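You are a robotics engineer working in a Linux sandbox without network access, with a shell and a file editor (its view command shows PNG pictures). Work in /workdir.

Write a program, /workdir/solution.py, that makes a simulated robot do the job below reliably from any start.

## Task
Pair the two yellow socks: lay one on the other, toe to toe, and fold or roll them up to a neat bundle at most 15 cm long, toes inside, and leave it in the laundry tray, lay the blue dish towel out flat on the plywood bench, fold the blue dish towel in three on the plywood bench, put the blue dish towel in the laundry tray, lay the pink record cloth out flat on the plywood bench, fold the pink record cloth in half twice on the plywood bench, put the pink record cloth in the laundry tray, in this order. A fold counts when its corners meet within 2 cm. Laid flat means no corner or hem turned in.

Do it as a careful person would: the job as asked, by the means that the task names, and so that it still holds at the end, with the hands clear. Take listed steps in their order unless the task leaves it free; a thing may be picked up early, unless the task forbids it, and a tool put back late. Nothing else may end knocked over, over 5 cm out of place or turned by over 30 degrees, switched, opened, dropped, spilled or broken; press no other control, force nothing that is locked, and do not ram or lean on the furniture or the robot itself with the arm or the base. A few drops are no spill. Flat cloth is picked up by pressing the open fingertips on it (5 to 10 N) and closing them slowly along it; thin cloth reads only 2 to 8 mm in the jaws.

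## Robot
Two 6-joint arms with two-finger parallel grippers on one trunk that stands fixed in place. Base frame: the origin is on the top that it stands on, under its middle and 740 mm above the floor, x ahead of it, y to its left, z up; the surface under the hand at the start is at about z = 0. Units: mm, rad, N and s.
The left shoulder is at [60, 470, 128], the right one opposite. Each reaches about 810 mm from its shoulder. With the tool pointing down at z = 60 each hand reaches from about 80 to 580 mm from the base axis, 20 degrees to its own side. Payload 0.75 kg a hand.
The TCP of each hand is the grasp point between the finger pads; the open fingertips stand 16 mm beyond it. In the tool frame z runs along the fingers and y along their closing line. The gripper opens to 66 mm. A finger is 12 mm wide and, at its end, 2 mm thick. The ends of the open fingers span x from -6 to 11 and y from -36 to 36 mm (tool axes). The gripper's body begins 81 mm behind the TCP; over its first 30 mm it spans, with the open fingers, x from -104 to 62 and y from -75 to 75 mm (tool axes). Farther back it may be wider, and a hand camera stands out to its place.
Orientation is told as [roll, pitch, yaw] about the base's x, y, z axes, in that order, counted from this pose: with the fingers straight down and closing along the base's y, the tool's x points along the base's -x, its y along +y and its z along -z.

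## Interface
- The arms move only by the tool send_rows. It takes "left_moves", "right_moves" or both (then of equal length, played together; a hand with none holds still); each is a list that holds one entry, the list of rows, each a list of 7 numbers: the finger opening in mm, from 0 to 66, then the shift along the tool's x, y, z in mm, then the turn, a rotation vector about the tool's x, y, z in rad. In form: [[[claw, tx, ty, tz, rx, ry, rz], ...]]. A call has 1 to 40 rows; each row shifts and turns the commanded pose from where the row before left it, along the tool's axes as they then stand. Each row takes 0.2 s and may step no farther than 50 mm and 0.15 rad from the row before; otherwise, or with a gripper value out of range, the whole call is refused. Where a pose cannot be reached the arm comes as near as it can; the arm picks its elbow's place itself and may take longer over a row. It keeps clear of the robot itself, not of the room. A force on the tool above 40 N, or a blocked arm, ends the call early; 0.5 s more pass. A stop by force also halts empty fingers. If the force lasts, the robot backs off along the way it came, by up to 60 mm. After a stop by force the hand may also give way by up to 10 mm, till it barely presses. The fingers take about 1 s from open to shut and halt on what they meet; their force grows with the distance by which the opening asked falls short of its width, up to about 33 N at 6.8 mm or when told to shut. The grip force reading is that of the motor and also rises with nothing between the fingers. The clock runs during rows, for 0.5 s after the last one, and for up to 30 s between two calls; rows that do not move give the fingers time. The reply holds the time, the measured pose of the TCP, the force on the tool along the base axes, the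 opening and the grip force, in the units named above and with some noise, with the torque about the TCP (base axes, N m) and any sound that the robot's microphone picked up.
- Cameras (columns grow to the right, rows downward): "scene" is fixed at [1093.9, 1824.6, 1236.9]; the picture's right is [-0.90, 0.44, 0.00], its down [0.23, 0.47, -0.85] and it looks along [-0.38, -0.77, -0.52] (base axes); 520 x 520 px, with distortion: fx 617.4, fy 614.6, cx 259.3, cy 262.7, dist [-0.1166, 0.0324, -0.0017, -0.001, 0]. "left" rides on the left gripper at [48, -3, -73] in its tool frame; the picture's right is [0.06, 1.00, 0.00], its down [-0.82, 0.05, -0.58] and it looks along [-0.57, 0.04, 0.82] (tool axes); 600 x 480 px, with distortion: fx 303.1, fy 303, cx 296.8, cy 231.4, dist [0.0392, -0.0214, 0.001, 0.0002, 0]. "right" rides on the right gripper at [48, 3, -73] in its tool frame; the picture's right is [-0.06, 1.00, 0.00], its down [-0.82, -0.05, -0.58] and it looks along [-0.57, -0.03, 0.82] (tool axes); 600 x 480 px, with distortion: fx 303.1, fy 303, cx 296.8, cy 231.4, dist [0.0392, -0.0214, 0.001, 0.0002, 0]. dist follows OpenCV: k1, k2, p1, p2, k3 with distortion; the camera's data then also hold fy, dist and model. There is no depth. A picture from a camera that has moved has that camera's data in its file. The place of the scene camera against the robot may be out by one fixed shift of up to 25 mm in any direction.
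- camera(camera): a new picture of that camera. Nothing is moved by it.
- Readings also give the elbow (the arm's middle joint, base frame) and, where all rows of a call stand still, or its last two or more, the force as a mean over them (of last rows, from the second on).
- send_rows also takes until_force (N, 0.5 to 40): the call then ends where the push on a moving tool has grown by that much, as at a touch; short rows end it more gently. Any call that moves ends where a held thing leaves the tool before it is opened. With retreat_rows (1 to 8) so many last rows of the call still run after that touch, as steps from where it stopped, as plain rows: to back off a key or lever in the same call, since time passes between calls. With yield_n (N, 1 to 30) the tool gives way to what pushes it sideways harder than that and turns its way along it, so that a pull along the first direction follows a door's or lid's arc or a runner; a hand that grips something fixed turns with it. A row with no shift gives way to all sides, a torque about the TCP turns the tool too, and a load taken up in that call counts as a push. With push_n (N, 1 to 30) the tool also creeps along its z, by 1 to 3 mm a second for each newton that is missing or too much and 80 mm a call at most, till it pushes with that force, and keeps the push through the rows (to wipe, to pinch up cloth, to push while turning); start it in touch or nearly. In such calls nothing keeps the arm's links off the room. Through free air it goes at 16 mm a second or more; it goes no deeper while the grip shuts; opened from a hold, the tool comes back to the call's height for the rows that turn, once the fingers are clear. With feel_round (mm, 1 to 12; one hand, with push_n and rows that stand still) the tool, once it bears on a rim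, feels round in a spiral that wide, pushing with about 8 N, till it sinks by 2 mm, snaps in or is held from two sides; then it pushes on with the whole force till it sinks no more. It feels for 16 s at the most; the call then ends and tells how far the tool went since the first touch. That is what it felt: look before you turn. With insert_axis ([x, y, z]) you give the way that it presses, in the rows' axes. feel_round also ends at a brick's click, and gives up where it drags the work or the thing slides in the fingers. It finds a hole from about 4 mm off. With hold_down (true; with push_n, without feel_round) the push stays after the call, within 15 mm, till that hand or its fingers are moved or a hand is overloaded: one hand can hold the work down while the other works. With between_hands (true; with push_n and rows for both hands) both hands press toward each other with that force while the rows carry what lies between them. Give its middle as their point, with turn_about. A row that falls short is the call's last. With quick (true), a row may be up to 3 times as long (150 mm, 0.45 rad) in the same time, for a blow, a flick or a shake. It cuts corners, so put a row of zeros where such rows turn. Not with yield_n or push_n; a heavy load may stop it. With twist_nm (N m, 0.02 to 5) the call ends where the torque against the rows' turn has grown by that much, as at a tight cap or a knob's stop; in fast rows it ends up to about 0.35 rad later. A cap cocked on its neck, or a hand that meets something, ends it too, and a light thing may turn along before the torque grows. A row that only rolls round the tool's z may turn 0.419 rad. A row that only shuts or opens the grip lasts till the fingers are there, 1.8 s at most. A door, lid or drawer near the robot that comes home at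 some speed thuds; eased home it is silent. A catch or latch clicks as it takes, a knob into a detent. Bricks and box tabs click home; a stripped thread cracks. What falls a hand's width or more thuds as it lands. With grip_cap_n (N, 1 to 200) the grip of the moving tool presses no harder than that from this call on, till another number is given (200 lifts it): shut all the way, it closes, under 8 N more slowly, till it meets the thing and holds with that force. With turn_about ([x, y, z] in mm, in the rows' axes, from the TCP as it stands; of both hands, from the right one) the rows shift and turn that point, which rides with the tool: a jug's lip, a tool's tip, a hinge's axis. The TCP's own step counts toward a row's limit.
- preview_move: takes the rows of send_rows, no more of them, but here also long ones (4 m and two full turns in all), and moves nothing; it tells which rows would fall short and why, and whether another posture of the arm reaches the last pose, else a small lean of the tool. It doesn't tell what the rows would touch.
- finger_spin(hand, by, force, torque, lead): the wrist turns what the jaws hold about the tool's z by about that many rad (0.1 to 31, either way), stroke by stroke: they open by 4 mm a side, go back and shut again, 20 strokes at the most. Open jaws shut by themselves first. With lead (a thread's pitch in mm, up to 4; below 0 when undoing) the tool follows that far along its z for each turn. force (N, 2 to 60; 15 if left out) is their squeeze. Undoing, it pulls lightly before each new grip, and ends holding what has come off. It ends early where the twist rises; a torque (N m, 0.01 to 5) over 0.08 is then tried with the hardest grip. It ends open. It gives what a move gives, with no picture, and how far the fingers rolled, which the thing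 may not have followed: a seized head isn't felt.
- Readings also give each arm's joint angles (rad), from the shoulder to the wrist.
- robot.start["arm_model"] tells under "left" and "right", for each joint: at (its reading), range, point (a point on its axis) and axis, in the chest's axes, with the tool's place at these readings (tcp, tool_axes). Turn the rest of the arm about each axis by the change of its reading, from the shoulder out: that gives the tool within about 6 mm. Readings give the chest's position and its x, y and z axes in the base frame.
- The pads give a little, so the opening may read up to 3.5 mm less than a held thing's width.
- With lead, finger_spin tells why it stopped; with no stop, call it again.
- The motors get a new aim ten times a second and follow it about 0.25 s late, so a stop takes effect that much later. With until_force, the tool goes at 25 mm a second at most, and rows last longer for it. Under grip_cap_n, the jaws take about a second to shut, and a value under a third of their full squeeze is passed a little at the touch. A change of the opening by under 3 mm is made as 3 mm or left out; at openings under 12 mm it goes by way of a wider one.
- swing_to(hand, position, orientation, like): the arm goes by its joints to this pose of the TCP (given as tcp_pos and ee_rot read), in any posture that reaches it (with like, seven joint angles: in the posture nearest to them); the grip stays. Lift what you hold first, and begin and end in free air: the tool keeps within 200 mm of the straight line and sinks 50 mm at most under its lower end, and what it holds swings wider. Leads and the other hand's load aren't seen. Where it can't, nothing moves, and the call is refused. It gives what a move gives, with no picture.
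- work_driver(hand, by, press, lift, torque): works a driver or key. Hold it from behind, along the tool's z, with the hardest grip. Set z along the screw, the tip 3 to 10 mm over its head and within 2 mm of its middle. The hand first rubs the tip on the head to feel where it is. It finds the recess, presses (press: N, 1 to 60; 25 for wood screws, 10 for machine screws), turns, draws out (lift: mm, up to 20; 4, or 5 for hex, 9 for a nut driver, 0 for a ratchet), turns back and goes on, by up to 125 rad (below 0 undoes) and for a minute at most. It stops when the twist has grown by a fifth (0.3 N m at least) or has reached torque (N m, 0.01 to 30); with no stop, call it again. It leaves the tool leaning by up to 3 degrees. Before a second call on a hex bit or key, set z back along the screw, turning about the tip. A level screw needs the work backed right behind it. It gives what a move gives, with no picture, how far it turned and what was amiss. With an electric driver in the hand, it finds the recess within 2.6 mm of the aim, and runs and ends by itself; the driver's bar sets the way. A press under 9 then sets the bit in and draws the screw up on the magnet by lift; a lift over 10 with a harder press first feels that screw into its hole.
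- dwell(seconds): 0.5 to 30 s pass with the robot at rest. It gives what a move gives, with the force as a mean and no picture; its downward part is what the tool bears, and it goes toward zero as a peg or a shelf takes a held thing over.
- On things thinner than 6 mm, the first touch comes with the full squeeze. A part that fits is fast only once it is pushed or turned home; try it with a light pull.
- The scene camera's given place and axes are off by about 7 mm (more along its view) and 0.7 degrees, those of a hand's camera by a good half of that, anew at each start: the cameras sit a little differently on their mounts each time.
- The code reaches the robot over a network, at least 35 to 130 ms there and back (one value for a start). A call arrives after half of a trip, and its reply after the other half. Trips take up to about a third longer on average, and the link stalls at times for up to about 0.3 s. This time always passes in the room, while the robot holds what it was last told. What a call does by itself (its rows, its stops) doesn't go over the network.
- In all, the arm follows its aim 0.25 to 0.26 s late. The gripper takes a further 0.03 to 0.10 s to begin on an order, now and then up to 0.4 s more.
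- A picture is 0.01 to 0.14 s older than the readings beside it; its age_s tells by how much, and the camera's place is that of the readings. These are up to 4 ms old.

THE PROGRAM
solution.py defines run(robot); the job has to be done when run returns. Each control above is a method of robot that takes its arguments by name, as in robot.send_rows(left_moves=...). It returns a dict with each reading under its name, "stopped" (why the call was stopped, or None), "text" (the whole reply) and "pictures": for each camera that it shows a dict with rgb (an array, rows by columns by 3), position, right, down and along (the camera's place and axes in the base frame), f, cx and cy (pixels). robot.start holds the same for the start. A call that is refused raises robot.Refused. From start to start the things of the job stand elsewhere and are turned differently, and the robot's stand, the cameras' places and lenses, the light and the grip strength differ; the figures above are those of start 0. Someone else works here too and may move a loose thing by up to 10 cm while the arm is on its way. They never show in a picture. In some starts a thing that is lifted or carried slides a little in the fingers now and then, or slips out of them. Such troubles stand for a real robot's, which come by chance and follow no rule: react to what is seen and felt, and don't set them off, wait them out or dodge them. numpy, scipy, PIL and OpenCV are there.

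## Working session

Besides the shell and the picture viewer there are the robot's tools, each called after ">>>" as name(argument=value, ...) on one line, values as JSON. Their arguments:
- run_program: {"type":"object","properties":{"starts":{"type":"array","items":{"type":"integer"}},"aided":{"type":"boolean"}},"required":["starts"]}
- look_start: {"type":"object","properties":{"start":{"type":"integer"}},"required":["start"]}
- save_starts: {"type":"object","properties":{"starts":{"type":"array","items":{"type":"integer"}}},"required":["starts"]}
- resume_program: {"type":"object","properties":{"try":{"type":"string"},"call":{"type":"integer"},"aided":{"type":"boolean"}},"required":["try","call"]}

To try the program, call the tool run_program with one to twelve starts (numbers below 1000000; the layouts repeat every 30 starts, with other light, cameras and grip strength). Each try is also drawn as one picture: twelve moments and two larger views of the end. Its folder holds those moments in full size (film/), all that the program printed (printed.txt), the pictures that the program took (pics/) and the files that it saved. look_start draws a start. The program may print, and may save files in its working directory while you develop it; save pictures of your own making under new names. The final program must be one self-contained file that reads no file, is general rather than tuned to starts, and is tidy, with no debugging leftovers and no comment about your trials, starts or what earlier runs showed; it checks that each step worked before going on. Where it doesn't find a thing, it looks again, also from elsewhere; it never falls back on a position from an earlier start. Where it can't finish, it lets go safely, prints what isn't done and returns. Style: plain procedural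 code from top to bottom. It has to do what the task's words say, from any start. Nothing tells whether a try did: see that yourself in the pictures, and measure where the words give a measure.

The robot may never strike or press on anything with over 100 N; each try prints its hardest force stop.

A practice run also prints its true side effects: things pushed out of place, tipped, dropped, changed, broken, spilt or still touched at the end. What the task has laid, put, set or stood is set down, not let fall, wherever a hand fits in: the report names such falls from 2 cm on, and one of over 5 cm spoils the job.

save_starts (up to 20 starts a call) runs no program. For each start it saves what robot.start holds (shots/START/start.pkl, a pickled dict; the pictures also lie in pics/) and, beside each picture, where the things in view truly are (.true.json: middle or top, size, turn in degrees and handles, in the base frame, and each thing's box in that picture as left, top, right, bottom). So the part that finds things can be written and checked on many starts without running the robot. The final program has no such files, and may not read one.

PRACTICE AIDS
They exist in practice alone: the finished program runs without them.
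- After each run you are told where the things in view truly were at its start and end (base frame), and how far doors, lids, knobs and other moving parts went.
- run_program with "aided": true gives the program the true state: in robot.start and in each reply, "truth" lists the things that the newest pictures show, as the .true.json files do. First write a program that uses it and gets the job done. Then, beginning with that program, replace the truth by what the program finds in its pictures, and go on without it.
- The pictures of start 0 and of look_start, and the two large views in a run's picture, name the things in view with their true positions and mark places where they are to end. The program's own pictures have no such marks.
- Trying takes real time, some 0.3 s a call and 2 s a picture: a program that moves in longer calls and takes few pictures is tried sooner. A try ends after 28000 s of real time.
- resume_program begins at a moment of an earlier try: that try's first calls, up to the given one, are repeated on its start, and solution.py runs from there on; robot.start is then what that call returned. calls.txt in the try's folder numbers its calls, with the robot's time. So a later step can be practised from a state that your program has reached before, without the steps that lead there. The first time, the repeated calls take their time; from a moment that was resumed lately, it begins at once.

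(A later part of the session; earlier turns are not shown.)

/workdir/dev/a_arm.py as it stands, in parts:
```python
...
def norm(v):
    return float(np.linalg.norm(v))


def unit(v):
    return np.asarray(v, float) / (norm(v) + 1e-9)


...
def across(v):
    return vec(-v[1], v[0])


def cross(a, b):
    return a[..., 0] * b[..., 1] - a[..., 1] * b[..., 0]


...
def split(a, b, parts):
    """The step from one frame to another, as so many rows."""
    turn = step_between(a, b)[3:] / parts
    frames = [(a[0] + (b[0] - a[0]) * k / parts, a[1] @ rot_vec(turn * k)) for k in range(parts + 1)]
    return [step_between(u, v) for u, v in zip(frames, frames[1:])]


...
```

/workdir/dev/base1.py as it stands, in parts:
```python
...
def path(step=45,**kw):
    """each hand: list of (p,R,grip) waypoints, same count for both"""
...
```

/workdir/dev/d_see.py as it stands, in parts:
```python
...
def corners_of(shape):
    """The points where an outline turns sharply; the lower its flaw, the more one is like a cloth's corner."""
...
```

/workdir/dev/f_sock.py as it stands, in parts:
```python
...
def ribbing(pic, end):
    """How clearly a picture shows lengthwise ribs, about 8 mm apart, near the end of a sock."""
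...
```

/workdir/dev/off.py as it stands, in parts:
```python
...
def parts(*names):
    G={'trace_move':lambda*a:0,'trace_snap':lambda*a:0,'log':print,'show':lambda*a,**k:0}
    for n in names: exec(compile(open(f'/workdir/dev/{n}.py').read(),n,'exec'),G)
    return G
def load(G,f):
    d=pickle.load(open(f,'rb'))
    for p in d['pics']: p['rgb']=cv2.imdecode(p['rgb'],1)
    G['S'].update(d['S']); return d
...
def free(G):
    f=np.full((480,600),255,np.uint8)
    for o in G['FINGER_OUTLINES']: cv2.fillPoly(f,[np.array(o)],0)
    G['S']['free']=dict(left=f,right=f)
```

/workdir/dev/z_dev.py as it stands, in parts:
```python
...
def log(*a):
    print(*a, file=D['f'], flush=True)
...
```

View /workdir/pics/v.png

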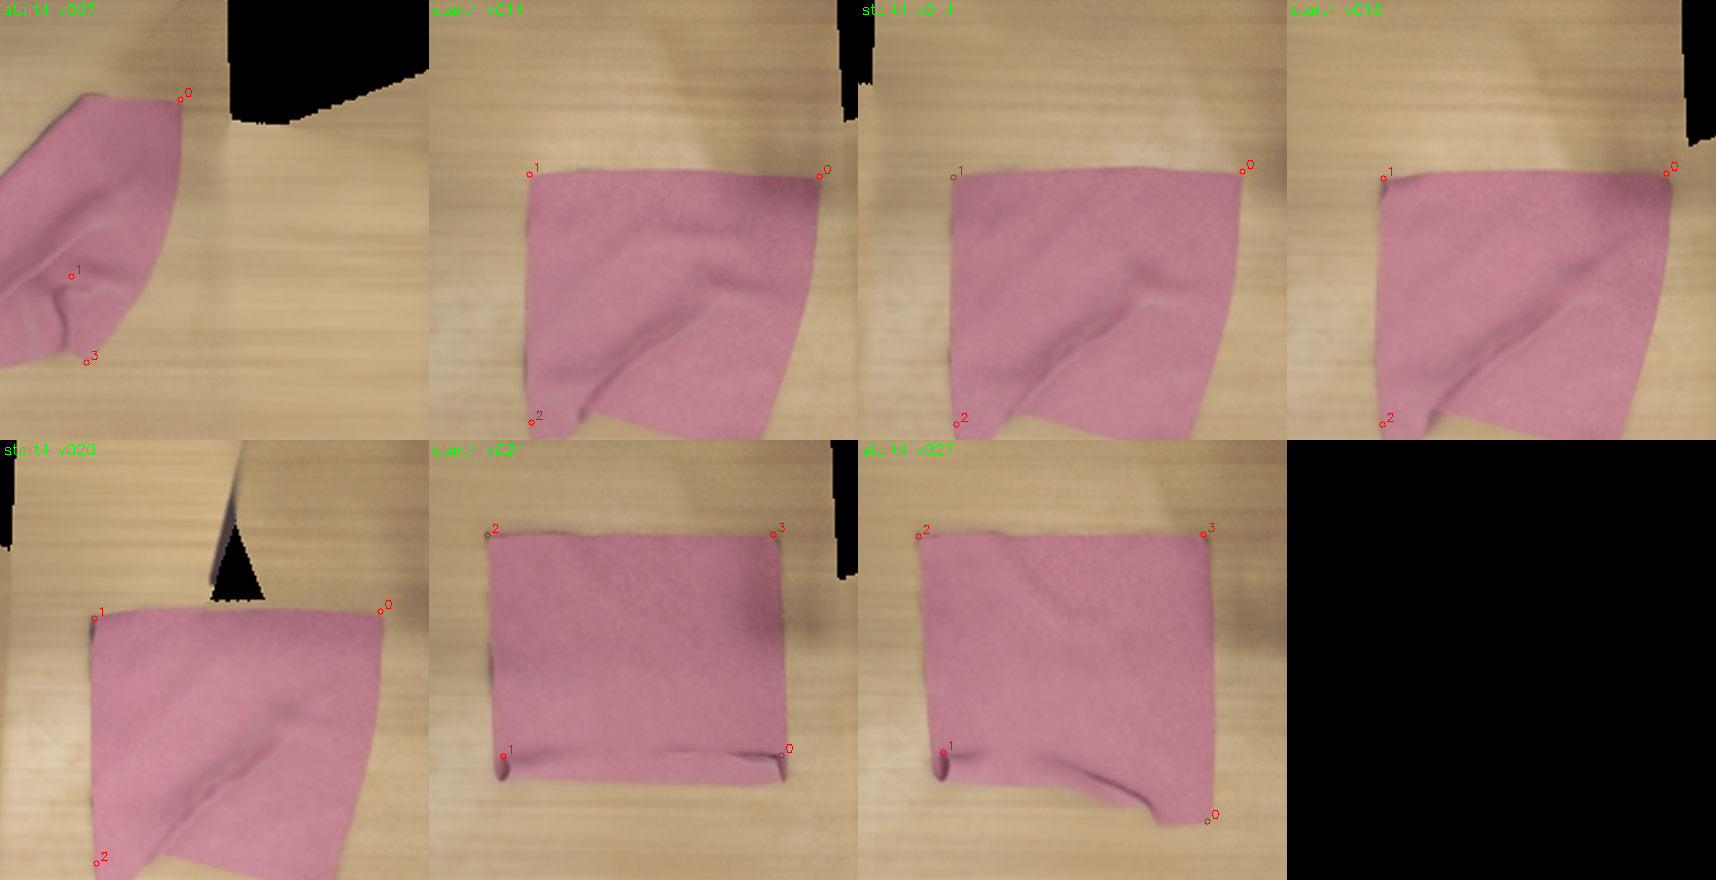

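```bash
cd /workdir; cat > dev/t11.py <<'E'
import sys; sys.path.insert(0,'/workdir/dev')
from off import *
import itertools
G=parts('a_arm','b_cam','d_see'); globals().update({k:G[k] for k in 'norm unit cross across corners_of'.split()})
O=pickle.load(open('/tmp/shapes.pkl','rb')); seen=[]; n=0
for o in O:
    if not 0.33<o['open']<0.85 or any(np.abs(o['corners']-c).max()<15 for c in seen): continue
    seen.append(o['corners']); s=o['shape']; line=s['line']; n+=1
    W,L=(277,402) if o['colour']=='blue' else (259,259)
    tips=[c for c in corners_of(s) if c['angle']<2.15]
    for c in tips:
        d=np.linalg.norm(o['corners'][:,:2]-c['at'],axis=1); c['k']=int(d.argmin()) if d.min()<42 else -1
    for a,b in itertools.permutations(tips,2):
        arc=np.roll(line,-a['index'],0)[:(b['index']-a['index'])%len(line)]
        if len(arc)>len(line)/2 or len(arc)<5: continue
        span,along=norm(b['at']-a['at']),unit(b['at']-a['at'])
        if span<175: continue
        off=-cross(along,arc-a['at'])
        k={a['k'],b['k']}; lab='none' if -1 in k or len(k)==1 else 'SHORT' if k in ({0,1},{2,3}) or (W==L and k in ({1,2},{0,3})) else 'LONG' if k in ({1,2},{0,3}) else 'diag'
        print(o['colour'],lab,'n%d'%n,'span %d arc %d out %d in %d ang %d %d'%(span,2*len(arc),off.max(),-off.min(),np.degrees(a['angle']),np.degrees(b['angle'])))
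E
python3 dev/t11.py | sort -k1,2 -k5n | awk '{k=$1" "$2; if(k!=p){printf "\n\n%s: ",k;p=k} printf "%s %s/%s o%s i%s a%s,%s | ",$3,$5,$7,$9,$11,$13,$14}'
```

```text
blue LONG: n21 217/278 o0 i49 a9,95 | n48 225/242 o3 i25 a117,27 | n20 240/270 o1 i26 a71,97 | n22 269/292 o-1 i53 a96,63 | n23 269/316 o4 i69 a37,105 | n34 293/340 o0 i64 a42,88 | n36 301/306 o7 i6 a111,70 | n56 306/392 o73 i17 a120,89 | n55 313/402 o69 i18 a118,91 | n56 314/436 o107 i1 a123,89 | n54 318/512 o181 i0 a105,96 | n54 321/480 o169 i1 a114,96 | n51 323/376 o42 i10 a90,102 | n55 324/514 o139 i0 a95,74 | n56 339/506 o136 i0 a93,68 | n48 345/376 o2 i54 a70,60 | n21 346/348 o17 i2 a91,97 | n47 348/426 o94 i9 a110,91 | n23 349/362 o5 i22 a66,57 | n20 353/358 o18 i3 a92,90 | n35 355/384 o55 i1 a102,118 | n49 355/538 o178 i4 a72,83 | n39 364/412 o77 i1 a53,111 | n19 373/472 o100 i7 a29,95 | n37 375/386 o38 i0 a91,85 | n19 377/440 o66 i16 a91,109 | n38 380/394 o38 i1 a99,88 | n2 381/516 o148 i2 a94,61 | n14 382/468 o100 i1 a94,95 | n14 383/506 o121 i2 a91,56 | n19 388/480 o83 i4 a91,97 | n49 388/494 o119 i0 a44,106 | n33 400/432 o66 i0 a88,63 | n15 405/410 o21 i1 a95,95 | n46 405/414 o24 i0 a97,49 | n54 406/456 o77 i0 a95,106 | n2 410/470 o86 i0 a64,95 | n32 410/408 o5 i2 a90,94 | n47 426/504 o104 i2 a97,36 | 

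blue SHORT: n47 180/186 o1 i17 a110,97 | n37 183/234 o1 i59 a85,65 | n38 185/222 o0 i52 a88,70 | n36 187/194 o1 i11 a100,111 | n22 192/200 o2 i17 a59,96 | n51 198/210 o25 i3 a99,90 | n54 198/208 o25 i2 a96,106 | n35 204/210 o12 i2 a118,37 | n23 206/204 o1 i3 a105,66 | n49 213/216 o2 i15 a44,72 | n48 214/220 o2 i14 a27,70 | n55 222/258 o7 i34 a91,95 | n56 223/256 o13 i28 a89,93 | n2 229/232 o7 i6 a64,94 | n54 233/232 o12 i2 a114,95 | n15 235/238 o4 i12 a95,67 | n19 235/234 o2 i4 a95,109 | n23 235/246 o11 i9 a57,37 | n14 239/240 o3 i1 a94,91 | n34 246/248 o5 i1 a88,100 | n54 251/264 o23 i2 a105,95 | n48 253/280 o39 i2 a60,117 | n47 257/264 o2 i21 a91,36 | n19 258/274 o31 i3 a95,97 | n14 262/278 o36 i1 a95,56 | n19 262/266 o10 i0 a29,91 | n20 263/280 o23 i3 a90,71 | n39 263/266 o22 i0 a111,80 | n20 264/270 o27 i1 a97,92 | n21 264/270 o27 i1 a95,91 | n49 265/260 o7 i2 a106,83 | n21 269/278 o13 i3 a97,9 | n2 271/278 o22 i2 a95,61 | 

blue diag: n14 195/228 o-2 i59 a91,95 | n2 217/238 o-2 i46 a94,95 | n47 219/240 o-2 i48 a97,91 | n55 231/278 o0 i55 a74,91 | n48 236/462 o185 i0 a117,70 | n56 236/272 o-2 i55 a68,89 | n54 238/248 o0 i25 a95,96 | n49 245/278 o10 i45 a72,106 | n56 303/342 o43 i18 a93,123 | n55 330/390 o59 i1 a95,118 | n56 330/386 o55 i1 a93,120 | n49 336/362 o4 i48 a83,44 | n21 352/556 o170 i0 a97,95 | n54 361/370 o11 i17 a106,105 | n22 363/492 o134 i7 a59,63 | n23 364/562 o174 i0 a57,105 | n39 367/448 o3 i102 a80,53 | n20 373/550 o167 i0 a90,97 | n54 377/402 o17 i6 a106,114 | n52 386/432 o30 i17 a92,103 | n23 390/520 o131 i11 a37,66 | n33 399/466 o85 i0 a63,96 | n34 401/588 o178 i26 a42,100 | n21 410/548 o123 i17 a9,91 | n20 411/540 o143 i11 a71,92 | n53 419/456 o36 i0 a64,118 | n38 420/496 o90 i0 a70,99 | n37 424/502 o96 i0 a65,91 | n14 429/450 o21 i26 a56,94 | n51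 429/476 o50 i7 a102,99 | n2 443/462 o13 i20 a61,64 | n36 456/500 o84 i3 a100,70 | n48 456/522 o72 i0 a60,27 | n19 462/474 o4 i15 a97,29 | n35 464/486 o43 i3 a37,102 | n1 467/518 o84 i2 a98,83 | n18 468/482 o22 i10 a98,17 | n47 468/522 o46 i5 a36,110 | n45 469/514 o65 i0 a41,66 | n31 470/516 o70 i3 a95,81 | n13 472/510 o82 i0 a88,44 | n15 472/586 o137 i0 a67,95 | n46 476/526 o60 i0 a49,42 | n19 477/514 o37 i3 a109,29 | 

blue none: n33 175/200 o0 i34 a63,102 | n46 178/286 o75 i3 a114,97 | n51 182/270 o71 i1 a116,90 | n36 202/244 o47 i0 a120,111 | n47 214/232 o21 i3 a95,97 | n51 221/258 o33 i22 a109,102 | n34 233/238 o6 i11 a100,119 | n51 241/388 o82 i0 a116,109 | n34 244/288 o30 i1 a119,16 | n33 261/266 o2 i4 a102,96 | n56 271/450 o114 i12 a115,117 | n51 277/304 o14 i32 a90,114 | n51 277/328 o59 i0 a99,109 | n56 277/310 o41 i24 a93,117 | n56 277/388 o94 i25 a68,115 | n55 278/314 o44 i22 a95,118 | n34 280/408 o61 i1 a119,42 | n21 289/446 o133 i1 a97,119 | n56 294/482 o119 i2 a115,123 | n21 295/380 o78 i3 a119,91 | n22 297/372 o69 i2 a96,122 | n56 298/468 o123 i1 a117,89 | n56 305/508 o109 i1 a120,115 | n55 306/478 o119 i0 a118,91 | n34 328/460 o46 i26 a16,88 | n33 330/438 o130 i4 a102,88 | n34 339/486 o169 i0 a88,119 | n24 342/434 o50 i5 a96,122 | n22 344/416 o106 i1 a122,59 | n24 355/376 o25 i10 a96,52 | n51 358/488 o96 i20 a114,116 | n47 365/472 o114 i2 a95,91 | n24 373/382 o32 i1 a122,70 | n51 373/416 o45 i26 a102,116 | n37 383/550 o126 i3 a91,121 | n34 398/526 o130 i0 a100,16 | n24 403/440 o49 i0 a52,70 | n46 408/432 o44 i15 a49,114 | n51 409/514 o115 i-1 a99,114 | n36 443/478 o71 i0 a70,120 | n31 451/478 o71 i-1 a81,113 | n47 461/476 o15 i10 a36,95 | 

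pink SHORT: n12 185/184 o1 i1 a92,99 | n8 187/190 o2 i15 a90,97 | n9 195/198 o2 i8 a100,33 | n11 198/208 o10 i2 a112,98 | n16 198/194 o0 i4 a100,42 | n27 200/204 o10 i5 a117,86 | n44 200/224 o19 i26 a85,73 | n8 201/214 o20 i9 a97,87 | n8 201/228 o33 i1 a89,97 | n29 203/198 o5 i2 a99,94 | n17 204/212 o4 i15 a102,42 | n3 205/204 o11 i2 a68,100 | n30 205/210 o10 i4 a103,106 | n3 212/270 o61 i0 a100,94 | n4 214/224 o23 i1 a98,110 | n4 215/278 o64 i1 a98,101 | n27 216/218 o4 i3 a87,96 | n28 217/214 o1 i1 a92,91 | n4 217/216 o14 i0 a67,98 | n26 221/218 o2 i2 a85,86 | n26 221/224 o13 i0 a121,86 | n42 221/214 o0 i4 a66,95 | n10 222/224 o14 i2 a98,84 | n28 222/224 o10 i3 a107,92 | n29 222/222 o0 i2 a86,95 | n16 227/240 o17 i3 a88,100 | n30 227/226 o1 i1 a85,98 | n44 229/256 o36 i3 a93,76 | n44 230/240 o3 i31 a73,93 | n12 231/228 o2 i2 a80,91 | n43 231/250 o31 i1 a95,91 | n25 232/248 o38 i0 a101,121 | n59 236/246 o10 i4 a89,95 | n16 237/278 o42 i-1 a94,100 | n9 240/250 o34 i0 a97,98 | n11 241/242 o0 i7 a80,112 | n9 242/240 o8 i3 a98,100 | n10 245/246 o25 i1 a89,98 | n26 245/246 o7 i5 a86,121 | n43 245/262 o22 i1 a91,52 | n42 247/270 o33 i3 a95,56 | n58 247/252 o12 i1 a102,31 | n27 248/252 o7 i1 a96,117 | n27 249/248 o0 i4 a86,87 | n41 249/250 o15 i2 a97,83 | n30 250/246 o0 i5 a106,85 | n7 251/256 o19 i1 a96,66 | n28 252/256 o2 i4 a91,107 | n25 254/256 o13 i1 a99,101 | n17 255/256 o17 i2 a89,102 | n12 256/256 o3 i4 a99,80 | n29 256/256 o1 i5 a94,86 | n12 257/258 o8 i0 a91,92 | n28 257/254 o2 i1 a92,92 | n26 259/258 o0 i4 a86,85 | n58 259/260 o10 i3 a88,102 | n29 261/264 o14 i1 a95,99 | n7 261/260 o9 i3 a88,96 | n30 262/264 o14 i0 a98,103 | 

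pink diag: n4 202/216 o-1 i36 a101,67 | n3 219/232 o3 i29 a94,68 | n9 243/394 o117 i1 a100,97 | n4 248/270 o23 i16 a110,67 | n10 251/262 o15 i9 a84,89 | n5 256/290 o26 i15 a88,63 | n25 258/316 o72 i2 a121,99 | n44 258/426 o140 i1 a93,85 | n40 262/298 o54 i5 a111,84 | n40 262/308 o51 i9 a84,77 | n44 305/394 o80 i4 a76,73 | n6 306/340 o56 i0 a81,93 | n43 307/322 o3 i27 a52,95 | n12 315/442 o150 i-1 a91,99 | n27 324/452 o152 i-2 a117,87 | n27 325/456 o153 i0 a96,86 | n8 326/346 o34 i0 a87,89 | n9 327/438 o139 i0 a98,33 | n26 328/464 o160 i0 a85,121 | n30 329/472 o169 i-1 a106,98 | n58 329/372 o70 i0 a31,88 | n7 329/362 o45 i5 a66,88 | n57 330/372 o50 i0 a89,42 | n17 331/428 o128 i0 a42,89 | n16 333/330 o4 i13 a42,94 | n29 333/462 o156 i-1 a95,94 | n8 333/384 o47 i0 a87,90 | n28 335/470 o158 i1 a92,107 | n28 336/468 o164 i-2 a92,91 | n29 337/454 o148 i0 a99,86 | n11 340/450 o138 i1 a80,98 | n30 340/456 o145 i0 a103,85 | n26 342/470 o156 i0 a86,86 | n12 344/440 o132 i1 a92,80 | n16 346/368 o32 i3 a42,88 | n42 356/362 o17 i2 a56,66 | n41 365/426 o66 i0 a84,83 | n50 369/424 o65 i0 a89,92 | 

pink none: n42 177/174 o6 i1 a103,56 | n5 183/204 o2 i39 a96,63 | n40 185/206 o13 i27 a113,77 | n44 191/228 o35 i4 a91,85 | n44 194/198 o3 i22 a93,91 | n17 196/200 o7 i1 a103,89 | n3 203/202 o8 i2 a100,107 | n40 203/210 o14 i4 a111,121 | n40 210/278 o60 i0 a113,111 | n59 213/214 o0 i7 a117,92 | n17 223/228 o1 i17 a42,103 | n40 227/282 o67 i0 a77,121 | n7 235/252 o3 i24 a66,115 | n58 248/258 o3 i20 a31,107 | n59 256/318 o84 i1 a117,89 | n7 256/370 o105 i0 a115,96 | n57 258/264 o15 i0 a42,111 | n3 267/300 o41 i1 a107,68 | n6 267/304 o43 i0 a110,81 | n59 270/350 o92 i0 a92,95 | n42 274/310 o52 i1 a66,103 | n58 277/374 o106 i0 a107,102 | n25 282/392 o109 i1 a109,101 | n17 291/440 o155 i0 a102,103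 | n44 315/438 o135 i0 a73,91 | 
```

```bash
cd /workdir; grep -E "RES (socks|trail|ribs)" runs/017_start13/log.txt | cut -c1-200 | head -8; cat dev/t7.py; python3 - <<'E'
import cv2,numpy as np,glob,json
ims=[]
for s in (9,12,13):
    im=cv2.imread(f'/workdir/shots/{s}/pics/000_scene.png'); t=json.load(open(f'/workdir/shots/{s}/pics/000_scene.true.json'))['things']
    for k in t:
        if 'sock' in k['name']: print(s,np.round(k['own_corners']).tolist(),k['centre'])
E
ls runs | grep -E "start(9|12|13)$"
```

```text
RES socks [(9384, False, [220.0, 106.0]), (31036, True, [379.0, 31.0])] toe None view 9 t 42.2 [[277, 198, 6], [445, 62, 2], [399, -157, 3], [327, -137, 7]] open 1.0 top 11.0 [[155, 134, 7], [259, 93,
RES ribs {'left': 4.7, 'right': 14.5} true toe left
RES trail left (array([242.77, 117.7 ]), array([-0.85, -0.52])) [ 175. -145.]
RES socks [(27344, True, [168.0, 13.0])] toe left view 16 t 100.2 [[210, -160, 7], [166, -24, 1], [122, 142, 2], [102, 138, 5]] open 0.61 top 32.0 [[113, 171, 10], [233, 17, 1], [165, -157, 11], [153,
RES ribs {'left': 3.5, 'right': 6.9} true toe left
RES trail right (array([ 189.84, -123.22]), array([-0.23,  0.97])) [175. 145.]
RES socks [(23412, True, [190.0, -30.0])] toe None view 22 t 160.2 [[152, 148, 11], [174, 19, 1], [229, -158, 2], [256, -143, 10]] open 0.68 top 32.0 [[235, -176, 15], [119, -15, 1], [185, 149, 9], [2
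RES trail right (array([ 226.96, -140.49]), array([-0.4 ,  0.92])) [175. 145.]
import sys; sys.path.insert(0,'/workdir/dev')
from off import *
np.set_printoptions(precision=1,suppress=True)
G=parts('a_arm','b_cam','d_see','c_hand','e_cloth','f_sock'); free(G); G['keep']=lambda*a:0; G['log']=lambda*a:0
G['look_at']=lambda p:[]; G['survey']=lambda:d['pics']
for a in sys.argv[1:]:
    run,sel=a.split(':'); fs=sorted(glob.glob(f'/workdir/runs/{run}/v*.pkl'))
    for i in sel.split(','):
        d=load(G,fs[int(i)-1]); G['S'].setdefault('bench',np.ones((410,650),bool))
        socks=G['find_socks'](d['pics']); out=[]
        nxt=load(G,fs[int(i)]) if int(i)<len(fs) else None
        for s in socks:
            e=G['ends_of'](s); k=[k for k in range(-8,12) if G['is_flat'](s,k)]
            out.append((int(s['area']),s['centre'].round(),k[:1],[round(float(G['ribbing'](p,e[p['hand']])),1) for p in nxt['pics'] if p['q'] is not None] if e and nxt else None))
        print(a[:11],i,out)
9 [[404.0, -123.0, 6.0], [235.0, 13.0, 2.0], [280.0, 232.0, 2.0], [353.0, 213.0, 6.0]] [315.0, 40.0, 3.0]
9 [[172.0, 271.0, 8.0], [256.0, 197.0, 1.0], [283.0, 239.0, 2.0], [257.0, 182.0, 13.0]] [212.0, 234.0, 14.0]
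12 [[406.0, -118.0, 6.0], [236.0, 15.0, 2.0], [277.0, 235.0, 3.0], [350.0, 216.0, 6.0]] [315.0, 44.0, 3.0]
12 [[139.0, 182.0, 8.0], [245.0, 149.0, 1.0], [253.0, 198.0, 2.0], [253.0, 135.0, 13.0]] [190.0, 164.0, 14.0]
13 [[277.0, 198.0, 6.0], [445.0, 62.0, 2.0], [399.0, -157.0, 3.0], [327.0, -137.0, 7.0]] [365.0, 35.0, 3.0]
13 [[155.0, 134.0, 7.0], [259.0, 93.0, 1.0], [270.0, 142.0, 2.0], [266.0, 78.0, 12.0]] [205.0, 112.0, 13.0]
006_start9
007_start9
008_start9
009_start12
009_start13
009_start9
010_start9
013_start9
017_start13
```

```bash
cd /workdir; grep -E "RES (pinch|lost|doubt)" runs/017_start13/log.txt | cut -c1-230 | head -5; python3 dev/mos.py sock 1.4 box=60,-280,560,330 017_start13:9-16
```

```text
RES pinch 60 {'right': 'err=[-0. -1.] z=3 F=14.9 -> 3.0/32.7 off=[-2. -3.] lean=[ 0. -0.]'}
RES pinch 58 {'left': 'err=[-0.  2.] z=2 F=16.1 -> 3.2/32.7 off=[-0.  6.] lean=[ 0. -0.]'}
RES pinch 58 {'right': 'err=[ 2. -0.] z=3 F=16.6 -> 2.6/33.1 off=[ 1. -7.] lean=[0. 0.]'}
RES pinch 58 {'right': 'err=[1. 0.] z=4 F=16.4 -> 3.7/7.3 off=[-1. -5.] lean=[0. 0.]'}
RES doubted
```

View /workdir/pics/v.png

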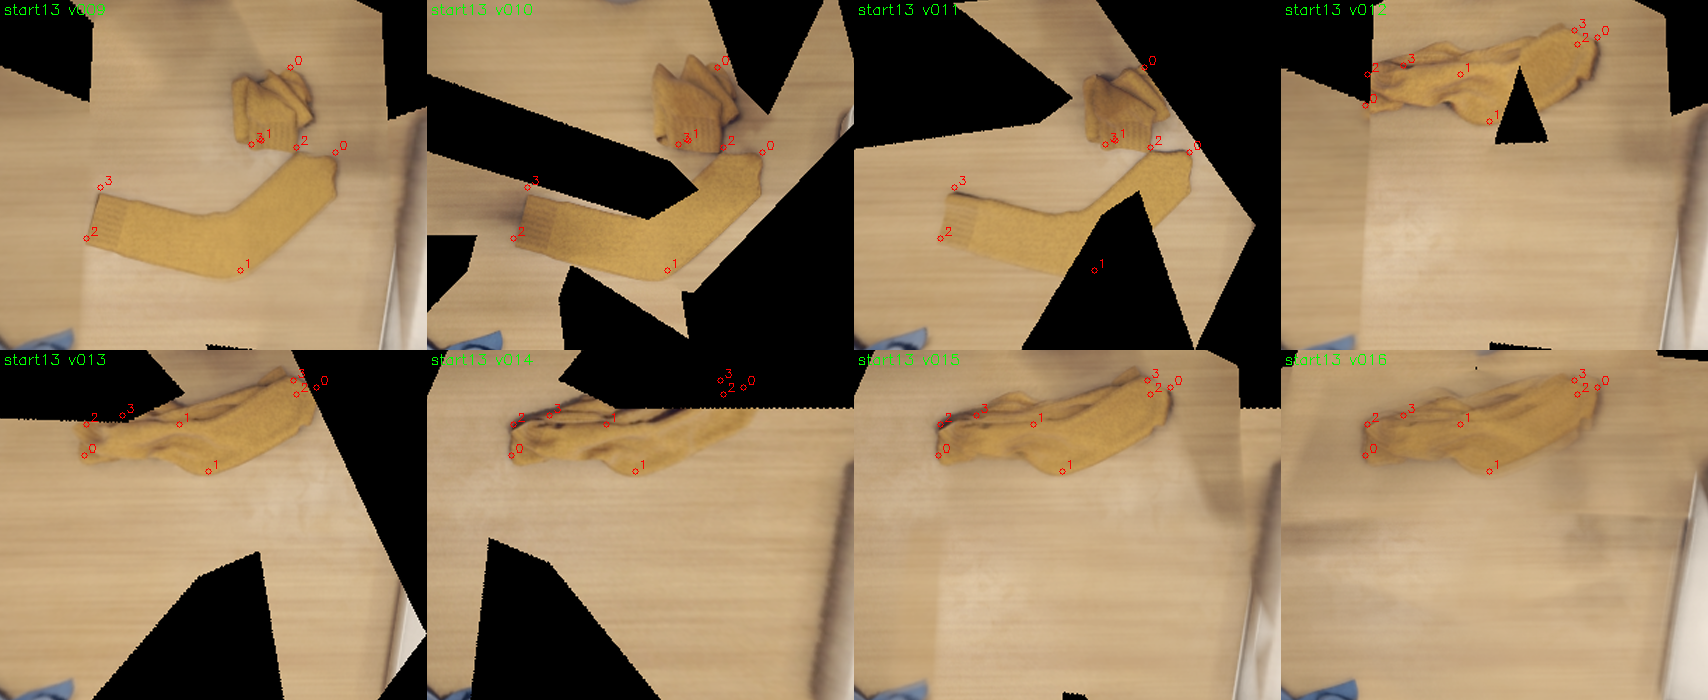

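```bash
cd /workdir; grep -h "RES unreachable" runs/017_*/log.txt | sed 's/array//g; s/  */ /g' | cut -c1-330 | sort | uniq -c | head; cat > dev/t12.py <<'E'
import sys,re; sys.path.insert(0,'/workdir/dev')
from off import *
np.set_printoptions(precision=1,suppress=True)
G=parts('a_arm','b_cam','d_see','c_hand','e_cloth','f_sock'); free(G); G['keep']=lambda*a:0; G['log']=lambda*a:0
globals().update({k:G[k] for k in 'norm unit cross across ribbing'.split()})
G['look_at']=lambda p:[]; G['survey']=lambda:d['pics']; ims=[]
for r in sorted(glob.glob('/workdir/runs/01[37]_start*')):
    fs=sorted(glob.glob(r+'/v*.pkl')); n=0
    if not any('RES ribs' in l for l in open(r+'/log.txt')): continue
    for f in fs[1:22]:
        d=load(G,f); G['S'].setdefault('bench',np.ones((410,650),bool))
        t=min(d['truth']['yellow sock'],key=lambda t:t['lies_open'])
        if t['lies_open']>0.45 or 'look' not in f: continue
        cuff=np.mean(t['own_corners'][2:],0)[:2]
        for p in d['pics']:
            s=[s for s in G['patches']([p],'yellow',10.) if norm(s['centre']-t['centre'][:2])<50 and s['seen'].mean()>0.9]
            if not s: continue
            line=s[0]['line']; ends=[(line[i],across(unit(line[(i+8)%len(line)]-line[i-8]))) for i in range(0,len(line),5)]
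            v=np.array([ribbing(p,e) for e in ends]); b=v>0.7*v.max(); e=np.array(ends)
            far=np.linalg.norm(e[:,0]-cuff,axis=1)>60
            print(r[14:],f[-13:-9],'cam z %d d %d'%(G['camera_pose'](p)[0][2],norm(G['camera_pose'](p)[0][:2]-cuff)),'max %.1f elsewhere %.1f'%(v.max(),v[far].max()),'n',b.sum(),'off',e[b,0].mean(0)-cuff,unit(e[b,1].mean(0))); n+=1
        if n>2: break
E
python3 dev/t12.py
```

```text
      1 RES unreachable {'left': ([577., 532., 115., 0., 0., 0.]), 'right': ([220.99, 33.44, 354.28, -1.24, 0. , 0. ])} {'right': ([190. , 140. , 354.28, -2.08, 0. , 0. ])}
017_start11 v010 cam z 410 d 103 max 13.8 elsewhere 9.0 n 4 off [-6.4  7.3] [-1.   0.3]
017_start11 v015 cam z 409 d 101 max 13.9 elsewhere 10.7 n 6 off [-13.5  15.7] [-1.   0.1]
017_start11 v017 cam z 273 d 87 max 14.0 elsewhere 10.8 n 6 off [-18.8  12.7] [-1.   0.2]
017_start13 v010 cam z 234 d 145 max 15.4 elsewhere 5.7 n 6 off [ 6.9 -4.8] [-1.  0.]
017_start2 v011 cam z 418 d 178 max 13.6 elsewhere 10.2 n 7 off [-6.2  6.3] [-0.9  0.3]
017_start20 v012 cam z 409 d 107 max 14.4 elsewhere 6.8 n 5 off [-6.   0.2] [-1.  -0.3]
017_start20 v017 cam z 407 d 109 max 13.8 elsewhere 6.6 n 5 off [-5.9  0.1] [-1.  -0.3]
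017_start5 v007 cam z 407 d 251 max 11.5 elsewhere 8.0 n 6 off [-7.1  6.7] [-0.9  0.4]
017_start5 v009 cam z 399 d 125 max 11.7 elsewhere 7.2 n 5 off [-0.6 16.8] [-1.   0.3]
017_start5 v013 cam z 404 d 252 max 10.8 elsewhere 6.9 n 6 off [-7.9  6.7] [-0.9  0.4]
```

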